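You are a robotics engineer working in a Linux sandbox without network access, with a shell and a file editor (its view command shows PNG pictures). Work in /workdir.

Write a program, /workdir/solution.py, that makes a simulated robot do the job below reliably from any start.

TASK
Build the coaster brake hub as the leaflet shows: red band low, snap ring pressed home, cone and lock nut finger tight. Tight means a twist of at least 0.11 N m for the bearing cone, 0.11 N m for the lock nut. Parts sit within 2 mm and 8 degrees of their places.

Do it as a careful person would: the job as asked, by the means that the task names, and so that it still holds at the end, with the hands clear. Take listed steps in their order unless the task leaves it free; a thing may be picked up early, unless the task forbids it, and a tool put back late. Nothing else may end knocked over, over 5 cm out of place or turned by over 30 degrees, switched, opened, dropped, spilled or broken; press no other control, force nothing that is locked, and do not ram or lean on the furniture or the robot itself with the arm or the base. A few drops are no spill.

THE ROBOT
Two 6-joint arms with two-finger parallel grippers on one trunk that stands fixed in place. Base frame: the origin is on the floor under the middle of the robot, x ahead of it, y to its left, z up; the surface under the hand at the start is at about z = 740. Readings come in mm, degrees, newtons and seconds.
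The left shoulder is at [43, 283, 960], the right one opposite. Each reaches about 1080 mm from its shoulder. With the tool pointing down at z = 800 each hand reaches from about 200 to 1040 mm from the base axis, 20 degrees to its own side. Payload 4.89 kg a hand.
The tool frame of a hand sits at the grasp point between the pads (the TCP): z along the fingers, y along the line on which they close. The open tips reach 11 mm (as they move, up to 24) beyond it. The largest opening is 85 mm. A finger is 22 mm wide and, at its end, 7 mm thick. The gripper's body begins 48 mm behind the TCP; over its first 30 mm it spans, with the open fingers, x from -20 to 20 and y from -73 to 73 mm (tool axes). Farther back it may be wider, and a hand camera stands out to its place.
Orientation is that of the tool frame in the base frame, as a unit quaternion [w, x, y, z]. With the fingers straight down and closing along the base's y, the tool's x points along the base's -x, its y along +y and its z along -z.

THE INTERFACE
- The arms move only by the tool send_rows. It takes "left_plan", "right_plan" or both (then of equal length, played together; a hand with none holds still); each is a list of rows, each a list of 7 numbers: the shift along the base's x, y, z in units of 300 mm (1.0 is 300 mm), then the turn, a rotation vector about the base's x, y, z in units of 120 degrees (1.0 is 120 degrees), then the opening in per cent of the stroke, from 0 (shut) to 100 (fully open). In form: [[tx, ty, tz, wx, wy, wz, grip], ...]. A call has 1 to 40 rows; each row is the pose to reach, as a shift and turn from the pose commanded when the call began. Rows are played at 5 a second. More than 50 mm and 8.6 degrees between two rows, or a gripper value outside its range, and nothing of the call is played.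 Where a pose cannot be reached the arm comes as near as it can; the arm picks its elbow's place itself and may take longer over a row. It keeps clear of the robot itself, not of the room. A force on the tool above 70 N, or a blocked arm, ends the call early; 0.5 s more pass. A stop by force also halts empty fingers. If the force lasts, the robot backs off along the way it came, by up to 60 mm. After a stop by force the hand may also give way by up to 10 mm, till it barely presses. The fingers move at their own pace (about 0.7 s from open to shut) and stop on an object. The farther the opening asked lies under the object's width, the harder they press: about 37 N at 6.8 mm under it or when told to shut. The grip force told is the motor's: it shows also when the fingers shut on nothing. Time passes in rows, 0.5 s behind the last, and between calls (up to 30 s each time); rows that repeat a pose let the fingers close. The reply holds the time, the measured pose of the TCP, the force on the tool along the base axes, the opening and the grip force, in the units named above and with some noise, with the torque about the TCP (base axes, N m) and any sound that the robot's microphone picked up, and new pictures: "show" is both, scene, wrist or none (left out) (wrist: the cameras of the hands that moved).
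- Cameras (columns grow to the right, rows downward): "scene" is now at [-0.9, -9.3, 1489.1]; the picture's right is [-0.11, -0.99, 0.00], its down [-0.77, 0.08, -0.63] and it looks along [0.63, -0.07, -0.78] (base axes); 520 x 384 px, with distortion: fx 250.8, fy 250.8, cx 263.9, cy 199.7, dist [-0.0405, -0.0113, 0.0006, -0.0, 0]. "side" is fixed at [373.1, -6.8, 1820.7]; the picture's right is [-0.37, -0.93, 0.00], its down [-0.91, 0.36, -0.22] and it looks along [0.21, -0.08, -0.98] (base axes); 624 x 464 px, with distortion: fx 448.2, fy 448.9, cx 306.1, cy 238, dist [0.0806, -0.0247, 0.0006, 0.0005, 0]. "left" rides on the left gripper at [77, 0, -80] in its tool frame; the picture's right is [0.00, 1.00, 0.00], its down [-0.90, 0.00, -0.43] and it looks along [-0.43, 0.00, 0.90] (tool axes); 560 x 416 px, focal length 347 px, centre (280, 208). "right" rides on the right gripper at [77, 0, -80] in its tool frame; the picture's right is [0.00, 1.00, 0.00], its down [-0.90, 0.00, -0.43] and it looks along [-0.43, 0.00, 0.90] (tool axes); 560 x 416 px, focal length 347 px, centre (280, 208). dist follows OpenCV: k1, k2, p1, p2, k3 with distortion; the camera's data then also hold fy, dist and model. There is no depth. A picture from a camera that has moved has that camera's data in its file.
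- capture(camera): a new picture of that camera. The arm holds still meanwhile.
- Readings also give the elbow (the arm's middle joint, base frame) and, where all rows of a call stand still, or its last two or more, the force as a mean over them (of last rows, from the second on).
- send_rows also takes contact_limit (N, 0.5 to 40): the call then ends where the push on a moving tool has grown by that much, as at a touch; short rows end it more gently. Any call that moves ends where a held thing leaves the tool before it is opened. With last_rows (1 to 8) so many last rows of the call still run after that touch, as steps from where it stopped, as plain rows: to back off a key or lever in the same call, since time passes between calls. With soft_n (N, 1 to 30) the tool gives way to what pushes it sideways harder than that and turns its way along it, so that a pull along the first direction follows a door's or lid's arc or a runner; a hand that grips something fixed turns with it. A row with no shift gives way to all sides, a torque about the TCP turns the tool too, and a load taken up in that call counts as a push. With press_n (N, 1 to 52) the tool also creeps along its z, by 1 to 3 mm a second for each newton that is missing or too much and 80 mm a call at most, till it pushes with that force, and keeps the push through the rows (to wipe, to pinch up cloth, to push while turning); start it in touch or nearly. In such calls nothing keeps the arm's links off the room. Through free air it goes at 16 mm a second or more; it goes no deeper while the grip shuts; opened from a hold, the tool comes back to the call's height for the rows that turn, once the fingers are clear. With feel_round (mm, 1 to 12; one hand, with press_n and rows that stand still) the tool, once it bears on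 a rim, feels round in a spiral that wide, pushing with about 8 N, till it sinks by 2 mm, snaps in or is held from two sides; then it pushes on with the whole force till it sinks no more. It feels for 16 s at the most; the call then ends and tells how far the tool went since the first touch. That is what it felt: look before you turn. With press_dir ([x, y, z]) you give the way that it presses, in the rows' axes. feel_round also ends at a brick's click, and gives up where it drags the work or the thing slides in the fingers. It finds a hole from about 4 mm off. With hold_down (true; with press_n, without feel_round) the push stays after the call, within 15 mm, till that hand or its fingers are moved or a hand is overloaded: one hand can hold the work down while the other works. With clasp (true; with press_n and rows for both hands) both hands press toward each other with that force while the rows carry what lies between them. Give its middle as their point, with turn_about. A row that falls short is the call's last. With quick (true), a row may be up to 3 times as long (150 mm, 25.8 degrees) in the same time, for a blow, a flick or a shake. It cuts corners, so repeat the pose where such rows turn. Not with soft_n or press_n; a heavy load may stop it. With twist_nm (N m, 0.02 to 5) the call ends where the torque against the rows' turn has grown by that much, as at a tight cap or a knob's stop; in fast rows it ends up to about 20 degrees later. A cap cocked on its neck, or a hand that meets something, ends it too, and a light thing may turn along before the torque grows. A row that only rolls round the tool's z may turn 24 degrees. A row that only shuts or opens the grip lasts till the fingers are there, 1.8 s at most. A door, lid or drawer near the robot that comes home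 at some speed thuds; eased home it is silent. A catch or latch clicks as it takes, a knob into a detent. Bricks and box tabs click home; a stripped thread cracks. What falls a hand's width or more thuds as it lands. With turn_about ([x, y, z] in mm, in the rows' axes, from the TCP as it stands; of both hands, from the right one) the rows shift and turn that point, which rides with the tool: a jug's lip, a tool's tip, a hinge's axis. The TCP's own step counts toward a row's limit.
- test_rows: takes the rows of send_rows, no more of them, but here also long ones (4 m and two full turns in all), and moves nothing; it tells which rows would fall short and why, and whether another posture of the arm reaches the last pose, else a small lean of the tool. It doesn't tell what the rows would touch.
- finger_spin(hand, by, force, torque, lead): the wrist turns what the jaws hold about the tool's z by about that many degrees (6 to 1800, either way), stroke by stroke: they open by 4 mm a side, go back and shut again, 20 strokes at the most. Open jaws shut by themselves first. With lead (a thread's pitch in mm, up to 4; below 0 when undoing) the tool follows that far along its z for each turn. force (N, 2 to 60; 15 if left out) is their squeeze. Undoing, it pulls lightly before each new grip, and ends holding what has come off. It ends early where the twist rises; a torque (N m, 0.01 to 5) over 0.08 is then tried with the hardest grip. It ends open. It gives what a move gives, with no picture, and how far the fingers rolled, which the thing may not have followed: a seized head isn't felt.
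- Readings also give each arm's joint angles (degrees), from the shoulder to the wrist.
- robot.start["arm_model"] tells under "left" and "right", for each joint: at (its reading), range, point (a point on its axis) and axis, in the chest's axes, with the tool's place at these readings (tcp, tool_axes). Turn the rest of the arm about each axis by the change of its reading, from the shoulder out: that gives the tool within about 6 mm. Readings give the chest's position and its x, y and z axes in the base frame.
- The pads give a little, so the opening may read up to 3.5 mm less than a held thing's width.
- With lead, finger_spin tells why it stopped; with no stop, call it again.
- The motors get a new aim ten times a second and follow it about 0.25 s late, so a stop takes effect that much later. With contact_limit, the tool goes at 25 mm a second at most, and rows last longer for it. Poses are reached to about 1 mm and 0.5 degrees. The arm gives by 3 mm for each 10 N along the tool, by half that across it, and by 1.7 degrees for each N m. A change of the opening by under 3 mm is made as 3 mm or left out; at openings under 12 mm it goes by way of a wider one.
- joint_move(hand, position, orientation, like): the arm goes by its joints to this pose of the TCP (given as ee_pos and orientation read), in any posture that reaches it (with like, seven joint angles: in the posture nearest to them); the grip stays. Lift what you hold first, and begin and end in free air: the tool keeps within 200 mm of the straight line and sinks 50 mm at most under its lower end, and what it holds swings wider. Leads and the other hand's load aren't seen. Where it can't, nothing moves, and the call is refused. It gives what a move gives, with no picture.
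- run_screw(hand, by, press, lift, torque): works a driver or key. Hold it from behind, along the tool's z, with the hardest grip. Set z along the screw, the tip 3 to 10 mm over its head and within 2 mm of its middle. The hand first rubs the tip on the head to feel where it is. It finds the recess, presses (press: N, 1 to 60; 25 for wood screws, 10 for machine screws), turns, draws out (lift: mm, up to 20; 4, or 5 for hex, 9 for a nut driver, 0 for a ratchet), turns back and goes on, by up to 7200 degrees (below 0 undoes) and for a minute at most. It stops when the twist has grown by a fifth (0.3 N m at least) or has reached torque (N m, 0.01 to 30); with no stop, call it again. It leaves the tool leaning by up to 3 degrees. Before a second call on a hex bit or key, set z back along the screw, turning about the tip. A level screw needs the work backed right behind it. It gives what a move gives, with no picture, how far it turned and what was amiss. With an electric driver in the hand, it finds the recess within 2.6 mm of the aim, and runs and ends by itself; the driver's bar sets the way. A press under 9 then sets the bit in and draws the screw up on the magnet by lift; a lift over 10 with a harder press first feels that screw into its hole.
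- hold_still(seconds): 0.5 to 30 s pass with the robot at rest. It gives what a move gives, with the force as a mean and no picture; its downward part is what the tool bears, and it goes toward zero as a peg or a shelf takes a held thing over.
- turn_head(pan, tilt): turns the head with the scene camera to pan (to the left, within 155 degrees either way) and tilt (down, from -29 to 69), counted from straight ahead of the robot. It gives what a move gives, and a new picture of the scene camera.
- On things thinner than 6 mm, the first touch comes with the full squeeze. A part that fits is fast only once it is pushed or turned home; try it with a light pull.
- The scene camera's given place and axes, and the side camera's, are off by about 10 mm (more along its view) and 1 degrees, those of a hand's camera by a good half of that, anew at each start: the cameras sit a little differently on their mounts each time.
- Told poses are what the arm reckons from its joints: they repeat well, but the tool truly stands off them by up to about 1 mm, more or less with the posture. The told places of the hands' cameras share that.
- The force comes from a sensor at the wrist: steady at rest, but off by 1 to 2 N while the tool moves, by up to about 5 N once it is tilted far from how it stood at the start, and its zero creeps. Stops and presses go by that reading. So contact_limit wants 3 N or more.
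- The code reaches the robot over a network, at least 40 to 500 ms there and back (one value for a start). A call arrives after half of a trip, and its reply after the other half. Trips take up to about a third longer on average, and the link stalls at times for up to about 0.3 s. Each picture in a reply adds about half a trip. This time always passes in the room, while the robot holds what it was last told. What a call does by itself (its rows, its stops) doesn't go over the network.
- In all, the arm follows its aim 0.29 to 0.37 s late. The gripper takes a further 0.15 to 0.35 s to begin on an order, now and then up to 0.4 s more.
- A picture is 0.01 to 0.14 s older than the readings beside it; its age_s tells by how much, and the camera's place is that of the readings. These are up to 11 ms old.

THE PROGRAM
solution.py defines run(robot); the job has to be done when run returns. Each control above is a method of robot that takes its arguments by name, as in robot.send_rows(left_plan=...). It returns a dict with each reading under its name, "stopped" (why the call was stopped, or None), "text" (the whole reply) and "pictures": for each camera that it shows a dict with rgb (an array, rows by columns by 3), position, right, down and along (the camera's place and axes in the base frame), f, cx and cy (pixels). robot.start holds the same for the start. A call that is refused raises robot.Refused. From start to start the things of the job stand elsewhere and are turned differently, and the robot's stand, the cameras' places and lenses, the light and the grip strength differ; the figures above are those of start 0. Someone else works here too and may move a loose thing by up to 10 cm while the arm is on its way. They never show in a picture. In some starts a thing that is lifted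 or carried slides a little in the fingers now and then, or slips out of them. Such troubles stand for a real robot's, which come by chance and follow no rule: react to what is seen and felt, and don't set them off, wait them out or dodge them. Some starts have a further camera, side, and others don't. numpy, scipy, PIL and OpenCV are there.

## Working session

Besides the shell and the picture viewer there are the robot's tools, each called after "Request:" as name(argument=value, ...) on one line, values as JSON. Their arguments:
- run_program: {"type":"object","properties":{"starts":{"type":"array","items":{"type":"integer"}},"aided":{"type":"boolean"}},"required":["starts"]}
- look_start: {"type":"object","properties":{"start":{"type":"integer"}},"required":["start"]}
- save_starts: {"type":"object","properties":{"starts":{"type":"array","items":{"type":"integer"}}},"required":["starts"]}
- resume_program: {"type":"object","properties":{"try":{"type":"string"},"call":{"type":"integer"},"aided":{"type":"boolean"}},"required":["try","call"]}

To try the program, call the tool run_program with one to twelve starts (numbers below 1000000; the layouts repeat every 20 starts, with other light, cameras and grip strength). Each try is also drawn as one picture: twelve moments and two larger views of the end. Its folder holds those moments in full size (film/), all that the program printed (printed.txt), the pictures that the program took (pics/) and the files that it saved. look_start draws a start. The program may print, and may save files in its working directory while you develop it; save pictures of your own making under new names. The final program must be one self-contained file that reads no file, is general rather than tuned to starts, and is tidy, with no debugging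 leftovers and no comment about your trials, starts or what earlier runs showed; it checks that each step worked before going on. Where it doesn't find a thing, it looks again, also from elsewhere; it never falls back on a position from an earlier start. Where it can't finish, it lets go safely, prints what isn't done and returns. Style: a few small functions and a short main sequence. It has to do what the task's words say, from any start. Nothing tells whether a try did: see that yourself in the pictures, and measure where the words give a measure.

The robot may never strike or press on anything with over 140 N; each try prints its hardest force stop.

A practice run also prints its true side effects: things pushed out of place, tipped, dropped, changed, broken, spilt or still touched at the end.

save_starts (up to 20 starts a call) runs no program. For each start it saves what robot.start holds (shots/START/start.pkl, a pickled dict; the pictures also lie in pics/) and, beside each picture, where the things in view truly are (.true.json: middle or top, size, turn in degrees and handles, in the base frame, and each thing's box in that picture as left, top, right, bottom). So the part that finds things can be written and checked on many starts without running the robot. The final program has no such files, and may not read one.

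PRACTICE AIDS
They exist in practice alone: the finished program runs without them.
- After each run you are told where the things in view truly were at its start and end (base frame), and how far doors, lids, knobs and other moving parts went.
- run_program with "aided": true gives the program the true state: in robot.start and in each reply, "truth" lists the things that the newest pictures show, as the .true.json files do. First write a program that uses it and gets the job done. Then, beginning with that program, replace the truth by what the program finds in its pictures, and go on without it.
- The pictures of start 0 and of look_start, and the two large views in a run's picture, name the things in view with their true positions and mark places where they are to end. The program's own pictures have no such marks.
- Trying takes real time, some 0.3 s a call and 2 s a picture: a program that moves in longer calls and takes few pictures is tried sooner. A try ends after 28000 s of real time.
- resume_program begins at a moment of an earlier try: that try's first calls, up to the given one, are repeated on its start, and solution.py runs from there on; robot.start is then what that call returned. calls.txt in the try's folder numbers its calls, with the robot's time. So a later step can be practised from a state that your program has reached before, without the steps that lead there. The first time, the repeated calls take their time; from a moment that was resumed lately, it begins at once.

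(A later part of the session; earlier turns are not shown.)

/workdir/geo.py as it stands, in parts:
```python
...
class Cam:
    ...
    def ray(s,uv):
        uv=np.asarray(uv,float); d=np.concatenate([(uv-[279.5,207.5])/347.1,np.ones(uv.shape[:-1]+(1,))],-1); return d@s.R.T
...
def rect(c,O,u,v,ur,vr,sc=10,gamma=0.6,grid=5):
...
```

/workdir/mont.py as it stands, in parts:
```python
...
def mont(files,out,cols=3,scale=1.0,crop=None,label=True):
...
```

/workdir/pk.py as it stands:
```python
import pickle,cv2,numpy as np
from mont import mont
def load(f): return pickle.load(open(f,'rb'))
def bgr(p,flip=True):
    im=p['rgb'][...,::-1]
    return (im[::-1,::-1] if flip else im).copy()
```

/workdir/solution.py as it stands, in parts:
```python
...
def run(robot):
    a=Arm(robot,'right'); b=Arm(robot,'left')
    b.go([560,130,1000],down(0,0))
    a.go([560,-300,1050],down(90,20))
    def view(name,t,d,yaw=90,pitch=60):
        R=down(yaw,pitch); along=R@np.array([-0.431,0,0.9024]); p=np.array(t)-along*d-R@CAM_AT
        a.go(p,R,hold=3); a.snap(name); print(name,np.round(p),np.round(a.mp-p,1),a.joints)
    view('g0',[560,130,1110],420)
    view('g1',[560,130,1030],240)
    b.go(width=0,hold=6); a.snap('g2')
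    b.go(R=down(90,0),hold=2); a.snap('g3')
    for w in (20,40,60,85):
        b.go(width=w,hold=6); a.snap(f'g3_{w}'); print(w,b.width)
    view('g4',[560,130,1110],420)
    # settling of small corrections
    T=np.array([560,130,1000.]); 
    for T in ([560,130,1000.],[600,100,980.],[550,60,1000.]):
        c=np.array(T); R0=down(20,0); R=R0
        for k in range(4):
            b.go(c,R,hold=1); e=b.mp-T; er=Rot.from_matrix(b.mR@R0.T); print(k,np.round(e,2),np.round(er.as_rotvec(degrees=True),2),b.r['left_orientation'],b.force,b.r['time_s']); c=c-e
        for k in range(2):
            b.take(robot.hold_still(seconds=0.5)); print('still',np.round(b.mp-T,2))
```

Request:
run_program(starts=[0], aided=true)

```text
start 0: the program crashed; ended at 8 s after 4 calls; force stops 0; side effects: none; picture: runs/006_start0/film.png
truly, at the start (base frame, mm): large dust cover middle [503.0, 60.0, 764.0], turned -88.0 degrees; large ball ring middle [499.0, 150.0, 765.0], turned -88.0 degrees; clutch spring middle [462.0, -23.0, 747.0], turned 69.0 degrees; brake shoe middle [674.0, -195.0, 753.0], turned 10.0 degrees; brake shoe middle [780.0, -304.0, 753.0], turned 52.0 degrees; clutch cone middle [755.0, -73.0, 752.0], turned -117.0 degrees; hub shell middle [734.0, -491.0, 775.0], turned -154.0 degrees; large ball ring middle [669.0, 151.0, 765.0], turned -88.0 degrees; driver middle [596.0, -217.0, 760.0], turned -105.0 degrees; small dust cover middle [586.0, 238.0, 763.0], turned -88.0 degrees; hub sprocket middle [598.0, 63.0, 765.0], turned -88.0 degrees; small ball ring middle [589.0, 153.0, 764.0], turned -88.0 degrees; snap ring middle [496.0, 235.0, 764.0], turned -88.0 degrees; bearing cone middle [745.0, -369.0, 745.0], turned -168.0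 degrees; lock nut middle [495.0, -512.0, 762.0], turned -83.0 degrees; ring board middle [582.0, 150.0, 753.0], turned -88.0 degrees
truly, at the end (base frame, mm): large dust cover middle [503.0, 60.0, 764.0], turned -88.0 degrees; large ball ring middle [499.0, 150.0, 765.0], turned -88.0 degrees; clutch spring middle [462.0, -23.0, 747.0], turned 69.0 degrees; brake shoe middle [674.0, -195.0, 753.0], turned 10.0 degrees; brake shoe middle [780.0, -304.0, 753.0], turned 52.0 degrees; clutch cone middle [755.0, -73.0, 752.0], turned -117.0 degrees; hub shell middle [734.0, -491.0, 775.0], turned -154.0 degrees; large ball ring middle [669.0, 151.0, 765.0], turned -88.0 degrees; driver middle [596.0, -217.0, 760.0], turned -105.0 degrees; small dust cover middle [586.0, 238.0, 763.0], turned -88.0 degrees; hub sprocket middle [598.0, 63.0, 765.0], turned -88.0 degrees; small ball ring middle [589.0, 153.0, 764.0], turned -88.0 degrees; snap ring middle [496.0, 235.0, 764.0], turned -88.0 degrees; bearing cone middle [745.0, -369.0, 745.0], turned -168.0 degrees; lock nut middle [495.0, -512.0, 762.0], turned -83.0 degrees; ring board middle [582.0, 150.0, 753.0], turned -88.0 degrees
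Traceback (most recent call last):
  File "solution.py", line 44, in run
    view('g0',[560,130,1110],420)
    ~~~~^^^^^^^^^^^^^^^^^^^^^^^^^
  File "solution.py", line 43, in view
    a.go(p,R,hold=3); a.snap(name); print(name,np.round(p),np.round(a.mp-p,1),a.joints)
                      ~~~~~~^^^^^^
  File "solution.py", line 34, in snap
    s.take(r); pic=dict(pic); pic['r']={k:v for k,v in r.items() if k!='pictures'}; pic['tcp']=s.mp; pic['R']=s.mR; pic['truth']=r.get('truth')
    ~~~~~~^^^
  File "solution.py", line 14, in take
    s.r=r; s.mp=np.array(r[s.side+'_ee_pos'],float); s.mR=quat_mat(r[s.side+'_orientation'])
                         ~^^^^^^^^^^^^^^^^^^
KeyError: 'right_ee_pos'
```

```bash
cd /workdir; sed -i "s/s.take(r); pic=dict(pic)/pic=dict(pic)/; s/pic\['r'\]={k:v for k,v in r.items() if k!='pictures'}/pic['r']={k:v for k,v in s.r.items() if k!='pictures'}/" lib0.py solution.py; sed -i "s/    view('g1'/    print(robot.capture(camera='right')['text'])\n    view('g1'/" solution.py
```

```text
(no output)
```

Request:
run_program(starts=[0], aided=true)

```text
start 0: the program ran to its end; ended at 60 s after 39 calls; force stops 0; side effects: none; picture: runs/007_start0/film.png
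truly, at the start (base frame, mm): large dust cover middle [503.0, 60.0, 764.0], turned -88.0 degrees; large ball ring middle [499.0, 150.0, 765.0], turned -88.0 degrees; clutch spring middle [462.0, -23.0, 747.0], turned 69.0 degrees; brake shoe middle [674.0, -195.0, 753.0], turned 10.0 degrees; brake shoe middle [780.0, -304.0, 753.0], turned 52.0 degrees; clutch cone middle [755.0, -73.0, 752.0], turned -117.0 degrees; hub shell middle [734.0, -491.0, 775.0], turned -154.0 degrees; large ball ring middle [669.0, 151.0, 765.0], turned -88.0 degrees; driver middle [596.0, -217.0, 760.0], turned -105.0 degrees; small dust cover middle [586.0, 238.0, 763.0], turned -88.0 degrees; hub sprocket middle [598.0, 63.0, 765.0], turned -88.0 degrees; small ball ring middle [589.0, 153.0, 764.0], turned -88.0 degrees; snap ring middle [496.0, 235.0, 764.0], turned -88.0 degrees; bearing cone middle [745.0, -369.0, 745.0], turned -168.0 degrees; lock nut middle [495.0, -512.0, 762.0], turned -83.0 degrees; ring board middle [582.0, 150.0, 753.0], turned -88.0 degrees
truly, at the end (base frame, mm): large dust cover middle [503.0, 60.0, 764.0], turned -88.0 degrees; large ball ring middle [499.0, 150.0, 765.0], turned -88.0 degrees; clutch spring middle [462.0, -23.0, 747.0], turned 69.0 degrees; brake shoe middle [674.0, -195.0, 753.0], turned 10.0 degrees; brake shoe middle [780.0, -304.0, 753.0], turned 52.0 degrees; clutch cone middle [755.0, -73.0, 752.0], turned -117.0 degrees; hub shell middle [734.0, -491.0, 775.0], turned -154.0 degrees; large ball ring middle [669.0, 151.0, 765.0], turned -88.0 degrees; driver middle [596.0, -217.0, 760.0], turned -105.0 degrees; small dust cover middle [586.0, 238.0, 763.0], turned -88.0 degrees; hub sprocket middle [598.0, 63.0,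 765.0], turned -88.0 degrees; small ball ring middle [589.0, 153.0, 764.0], turned -88.0 degrees; snap ring middle [496.0, 235.0, 764.0], turned -88.0 degrees; bearing cone middle [745.0, -369.0, 745.0], turned -168.0 degrees; lock nut middle [495.0, -512.0, 762.0], turned -83.0 degrees; ring board middle [582.0, 150.0, 753.0], turned -88.0 degrees
g0 [ 560. -181. 1169.] [ 0.1 -0.4 -0.2] [-12.2, 0.2, 0.0, 98.6, 78.8, 32.2, -113.3]
taken
g1 [ 5.600e+02 -1.000e+00  1.075e+03] [ 0.2 -0.2 -0.5] [8.4, 12.6, 0.0, 108.6, 135.3, 31.1, -73.6]
20 20.1
40 40.0
60 60.0
85 84.8
g4 [ 560. -181. 1169.] [-0.3  0.3 -0.4] [-12.1, 0.1, 0.0, 98.8, 78.9, 32.2, -113.2]
0 [-0.2 -0.3 -0.2] [0.   0.   0.04] [0.0, -0.174, 0.985, 0.0] [ 0.4 -0.4  0.3] 37.5
1 [-0.1 -0.3 -0.2] [0.   0.   0.15] [0.0, -0.175, 0.985, 0.0] [ 0.1 -0.4  0.4] 38.8
2 [-0.1  0.8 -0.3] [0.   0.   0.15] [0.0, -0.175, 0.985, 0.0] [0.1 0.  0.1] 40.1
3 [ 1.  -0.3  0.8] [0.   0.   0.15] [0.0, -0.175, 0.985, 0.0] [ 0.  -0.1  0. ] 41.5
still [ 1.  -0.3  0.8]
still [ 1.  -0.3  0.8]
0 [ 0.2 -0.3 -0.4] [0.11 0.02 0.04] [0.0, -0.174, 0.985, 0.001] [ 0.1 -0.2  0.8] 45.5
1 [ 0.1 -0.1 -0.3] [0.   0.   0.04] [0.0, -0.174, 0.985, 0.0] [ 0.  -0.1  0.6] 46.8
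2 [0.2 0.1 0.8] [0.   0.   0.15] [0.0, -0.175, 0.985, 0.0] [0.1 0.  0.5] 48.1
3 [ 0.1  0.1 -0.3] [0.   0.   0.15] [0.0, -0.175, 0.985, 0.0] [0.3 0.2 0.4] 49.4
still [ 0.1  0.2 -0.3]
still [ 0.1  0.1 -0.3]
0 [-0.1  0.1  0. ] [0.11 0.02 0.15] [0.0, -0.175, 0.985, 0.001] [0.7 0.2 0.2] 53.5
1 [0.1 0.2 0. ] [0.   0.   0.15] [0.0, -0.175, 0.985, 0.0] [0.5 0.2 0.4] 54.8
2 [0.1 0.1 0. ] [0.   0.   0.15] [0.0, -0.175, 0.985, 0.0] [0.7 0.  0.5] 56.1
3 [-0.2 -0.6  0.2] [0.   0.   0.15] [0.0, -0.175, 0.985, 0.0] [ 0.4 -0.1  0.4] 57.4
still [-0.2 -0.5  0.2]
still [-0.2 -0.5  0.2]
```

```bash
cd /workdir; python3 -c "
from geo import *
x=np.load('cal0_right.npy')
L=lambda n:Cam(f'runs/007_start0/{n}.pkl',x)
def V(n,ur,vr,sc,grid): 
    c=L(n); O=np.array(c.p['r']['left_ee_pos']); return rect(c,O,[1,0,0],[0,0,1],ur,vr,sc=sc,gamma=0.45,grid=grid)
mont([V('g0',(-150,150),(-30,300),2,20),V('g4',(-150,150),(-30,300),2,20),V('g1',(-110,40),(-30,135),4,10)],'v/m.png',3)
mont([V(n,(-80,80),(-30,90),3.6,10) for n in ('g2','g3','g3_20','g3_40','g3_60','g3_85')],'v/m2.png',3)
"
```

```text
(no output)
```

View /workdir/v/m.png

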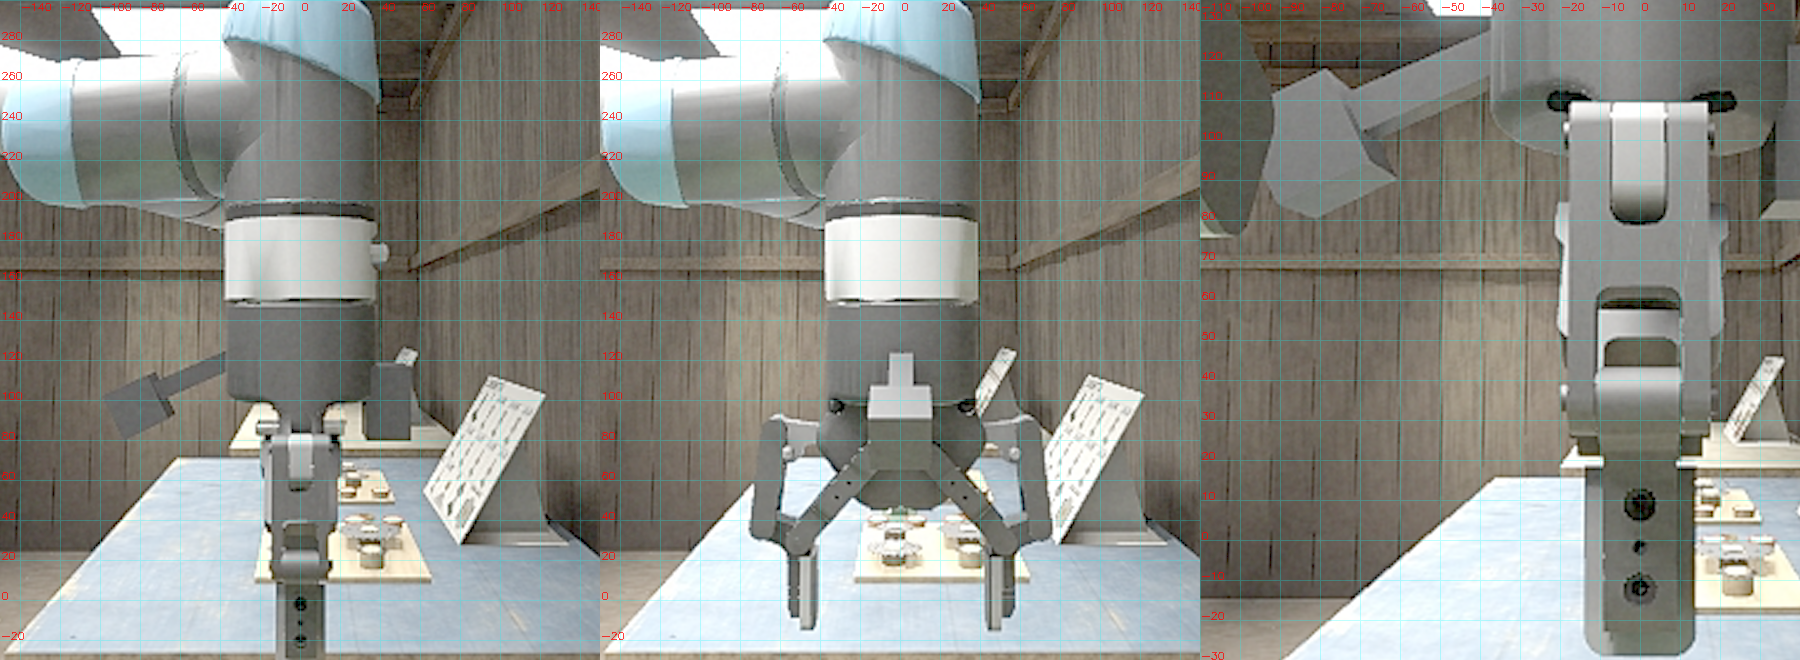

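View /workdir/v/m2.png

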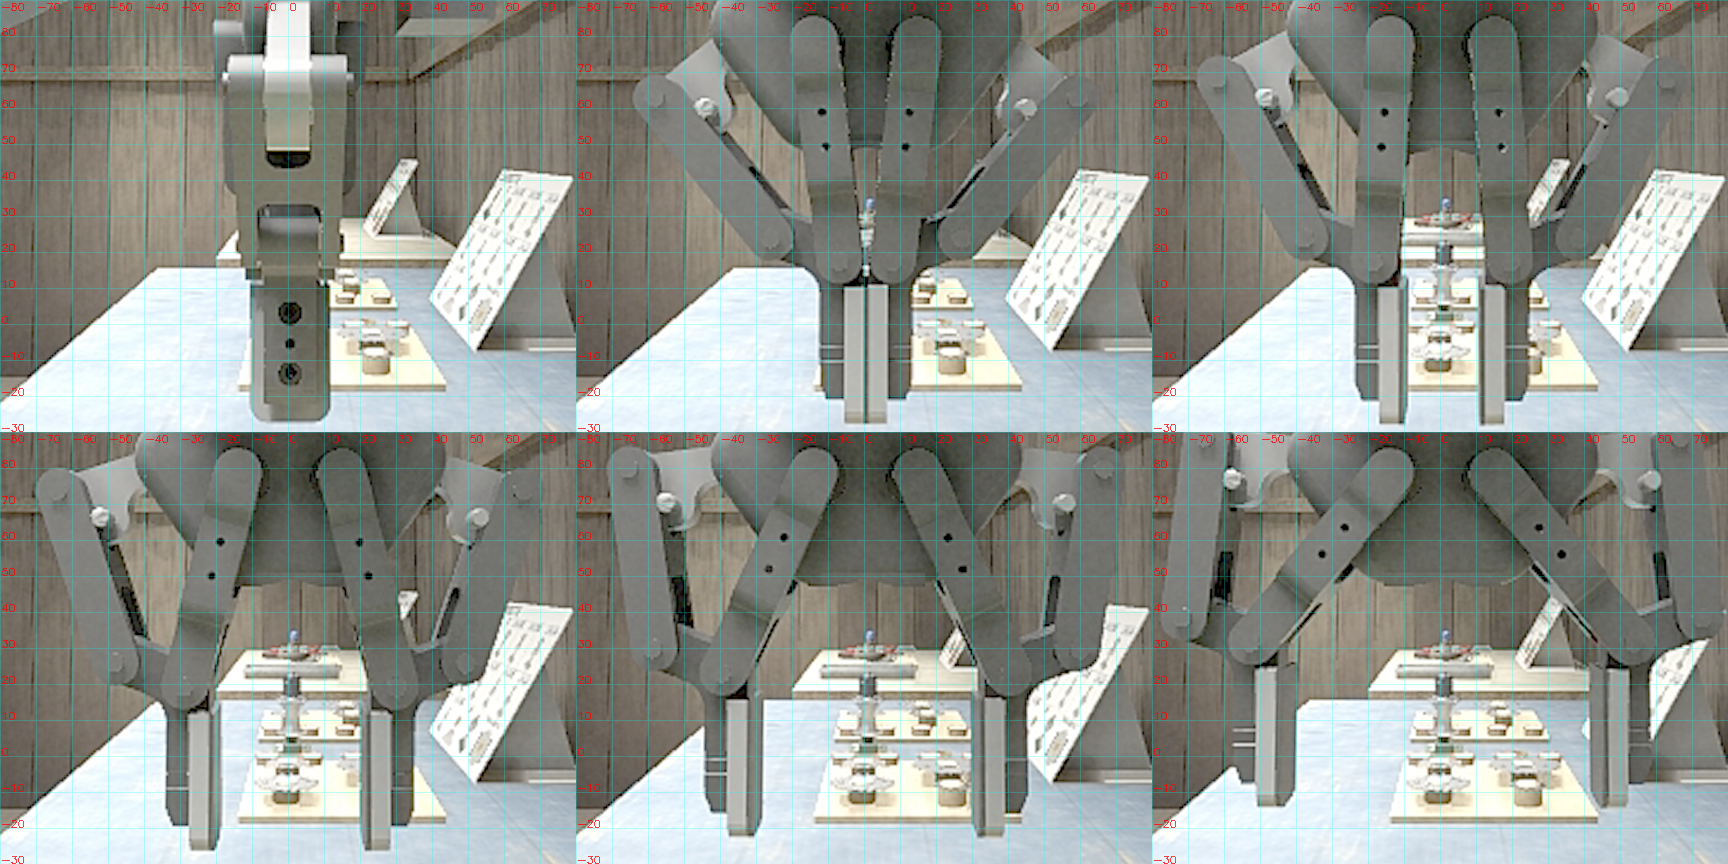

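```bash
cd /workdir
python3 -c "
from geo import *
x=np.load('cal0_right.npy')
c=Cam('runs/004_start0/fix1.pkl',x); c5=Cam('runs/005_start0/f5.pkl',x);c1=Cam('runs/005_start0/f1.pkl',x)
s=[550.5,-160.6]
ims=[rect(c5,[*s,746],[0,1,0],[-1,0,0],(-70,110),(-45,45),sc=5,grid=10),rect(c5,[*s,772],[0,1,0],[-1,0,0],(-70,110),(-45,45),sc=5,grid=10),rect(c1,[s[0]-18,s[1],0],[0,-1,0],[0,0,1],(-45,45),(735,780),sc=10,grid=5)]
# leaflet plane by triangulation
sift=cv2.SIFT_create()
A=Cam('runs/004_start0/leaf4.pkl',x);B=Cam('runs/004_start0/leaf3.pkl',x)
ka,da=sift.detectAndCompute(A.rgb,None);kb,db=sift.detectAndCompute(B.rgb,None)
m=[a for a,b in cv2.BFMatcher().knnMatch(da,db,k=2) if a.distance<0.6*b.distance]
d1=A.ray([ka[q.queryIdx].pt for q in m]);d2=B.ray([kb[q.trainIdx].pt for q in m]);n=np.cross(d1,d2);w=B.o-A.o
t=(np.cross(w,d2)*n).sum(1)/(n*n).sum(1);X=A.o+d1*t[:,None];X=X[(t>100)&(t<260)]
for k in range(4):
    G=np.c_[np.ones(len(X)),X[:,1],X[:,2]-740];p=np.linalg.lstsq(G,X[:,0])[0];r=abs(G@p-X[:,0]);X=X[r<max(1,2*np.median(r))]
print(p,np.degrees(np.arctan(p[1:])),len(X))
u=np.array([-p[1],-1,0]);u/=np.linalg.norm(u);v=np.array([p[2],0,1]);v/=np.linalg.norm(v)
ims.append(rect(Cam('runs/004_start0/fix4.pkl',x),[p[0]-120*p[1],-120,740],u,v,(-240,240),(-20,220),sc=1.87,grid=20))
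mont(ims,'v/m.png',2)
import json,glob
for s in (0,1,2,3,4,5,6,9,12,13,19):
    T={}
    for f in glob.glob(f'shots/{s}/pics/*.true.json'):
        for t in json.load(open(f))['things']: T[(t['name'],tuple(t['centre']))]=t
    b=[t for t in T.values() if 'board' in t['name']][0]; R=Rot.from_euler('z',b['yaw'],degrees=True).as_matrix()
    print(s,b['name'],[(t['name'].replace('large ','L').replace('small ','s')[:6],*[int(round(a)) for a in (R.T@(np.array(t['centre'])-b['centre']))[:2]],int(t['yaw']-b['yaw'])) for k,t in sorted(T.items()) if (t['name']=='lock nut' if 'hub' in b['name'] else any(w in t['name'] for w in ('ball','dust','spro','snap')))])
"
```

```text
[8.16542996e+02 2.33554862e-02 5.75047513e-01] [ 1.33792755 29.90094766] 58
0 ring board [('hub sp', 88, 13, 0), ('Lball ', -3, -83, 0), ('Lball ', 2, 87, 0), ('Ldust ', 87, -82, 0), ('sball ', -3, 7, 0), ('sdust ', -88, 7, 0), ('snap r', -88, -83, 0)]
1 ring board [('hub sp', 88, 12, 0), ('Lball ', -2, -83, 0), ('Lball ', 3, 87, 0), ('Ldust ', 87, -83, 0), ('sball ', -2, 7, 0), ('sdust ', -87, 7, 0), ('snap r', -87, -83, 0)]
2 ring board [('hub sp', 88, 12, 0), ('Lball ', -3, -82, 0), ('Lball ', 3, 87, 0), ('Ldust ', 87, -83, 0), ('sball ', -2, 8, 0), ('sdust ', -87, 8, 0), ('snap r', -88, -82, 0)]
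3 hub parts board [('lock n', 66, -87, 0)]
4 hub parts board [('lock n', 64, -87, 0)]
5 ring board [('hub sp', 87, 12, 0), ('Lball ', -2, -83, 0), ('Lball ', 3, 87, 0), ('Ldust ', 87, -83, 0), ('sball ', -2, 7, 0), ('sdust ', -88, 7, 0), ('snap r', -87, -83, 0)]
6 ring board [('hub sp', 87, 12, 0), ('Lball ', -2, -82, 0), ('Lball ', 3, 87, 0), ('Ldust ', 87, -83, 0), ('sball ', -3, 7, 0), ('sdust ', -88, 7, 0), ('snap r', -88, -82, 0)]
9 ring board [('hub sp', 88, 13, 0), ('Lball ', -2, -82, 0), ('Lball ', 2, 88, 0), ('Ldust ', 88, -82, 0), ('sball ', -2, 8, 0), ('sdust ', -87, 7, 0), ('snap r', -87, -83, 0)]
12 hub parts board [('lock n', 65, -87, 0)]
13 hub parts board [('lock n', 65, -87, 0)]
19 hub parts board [('lock n', 65, -88, 0)]
```

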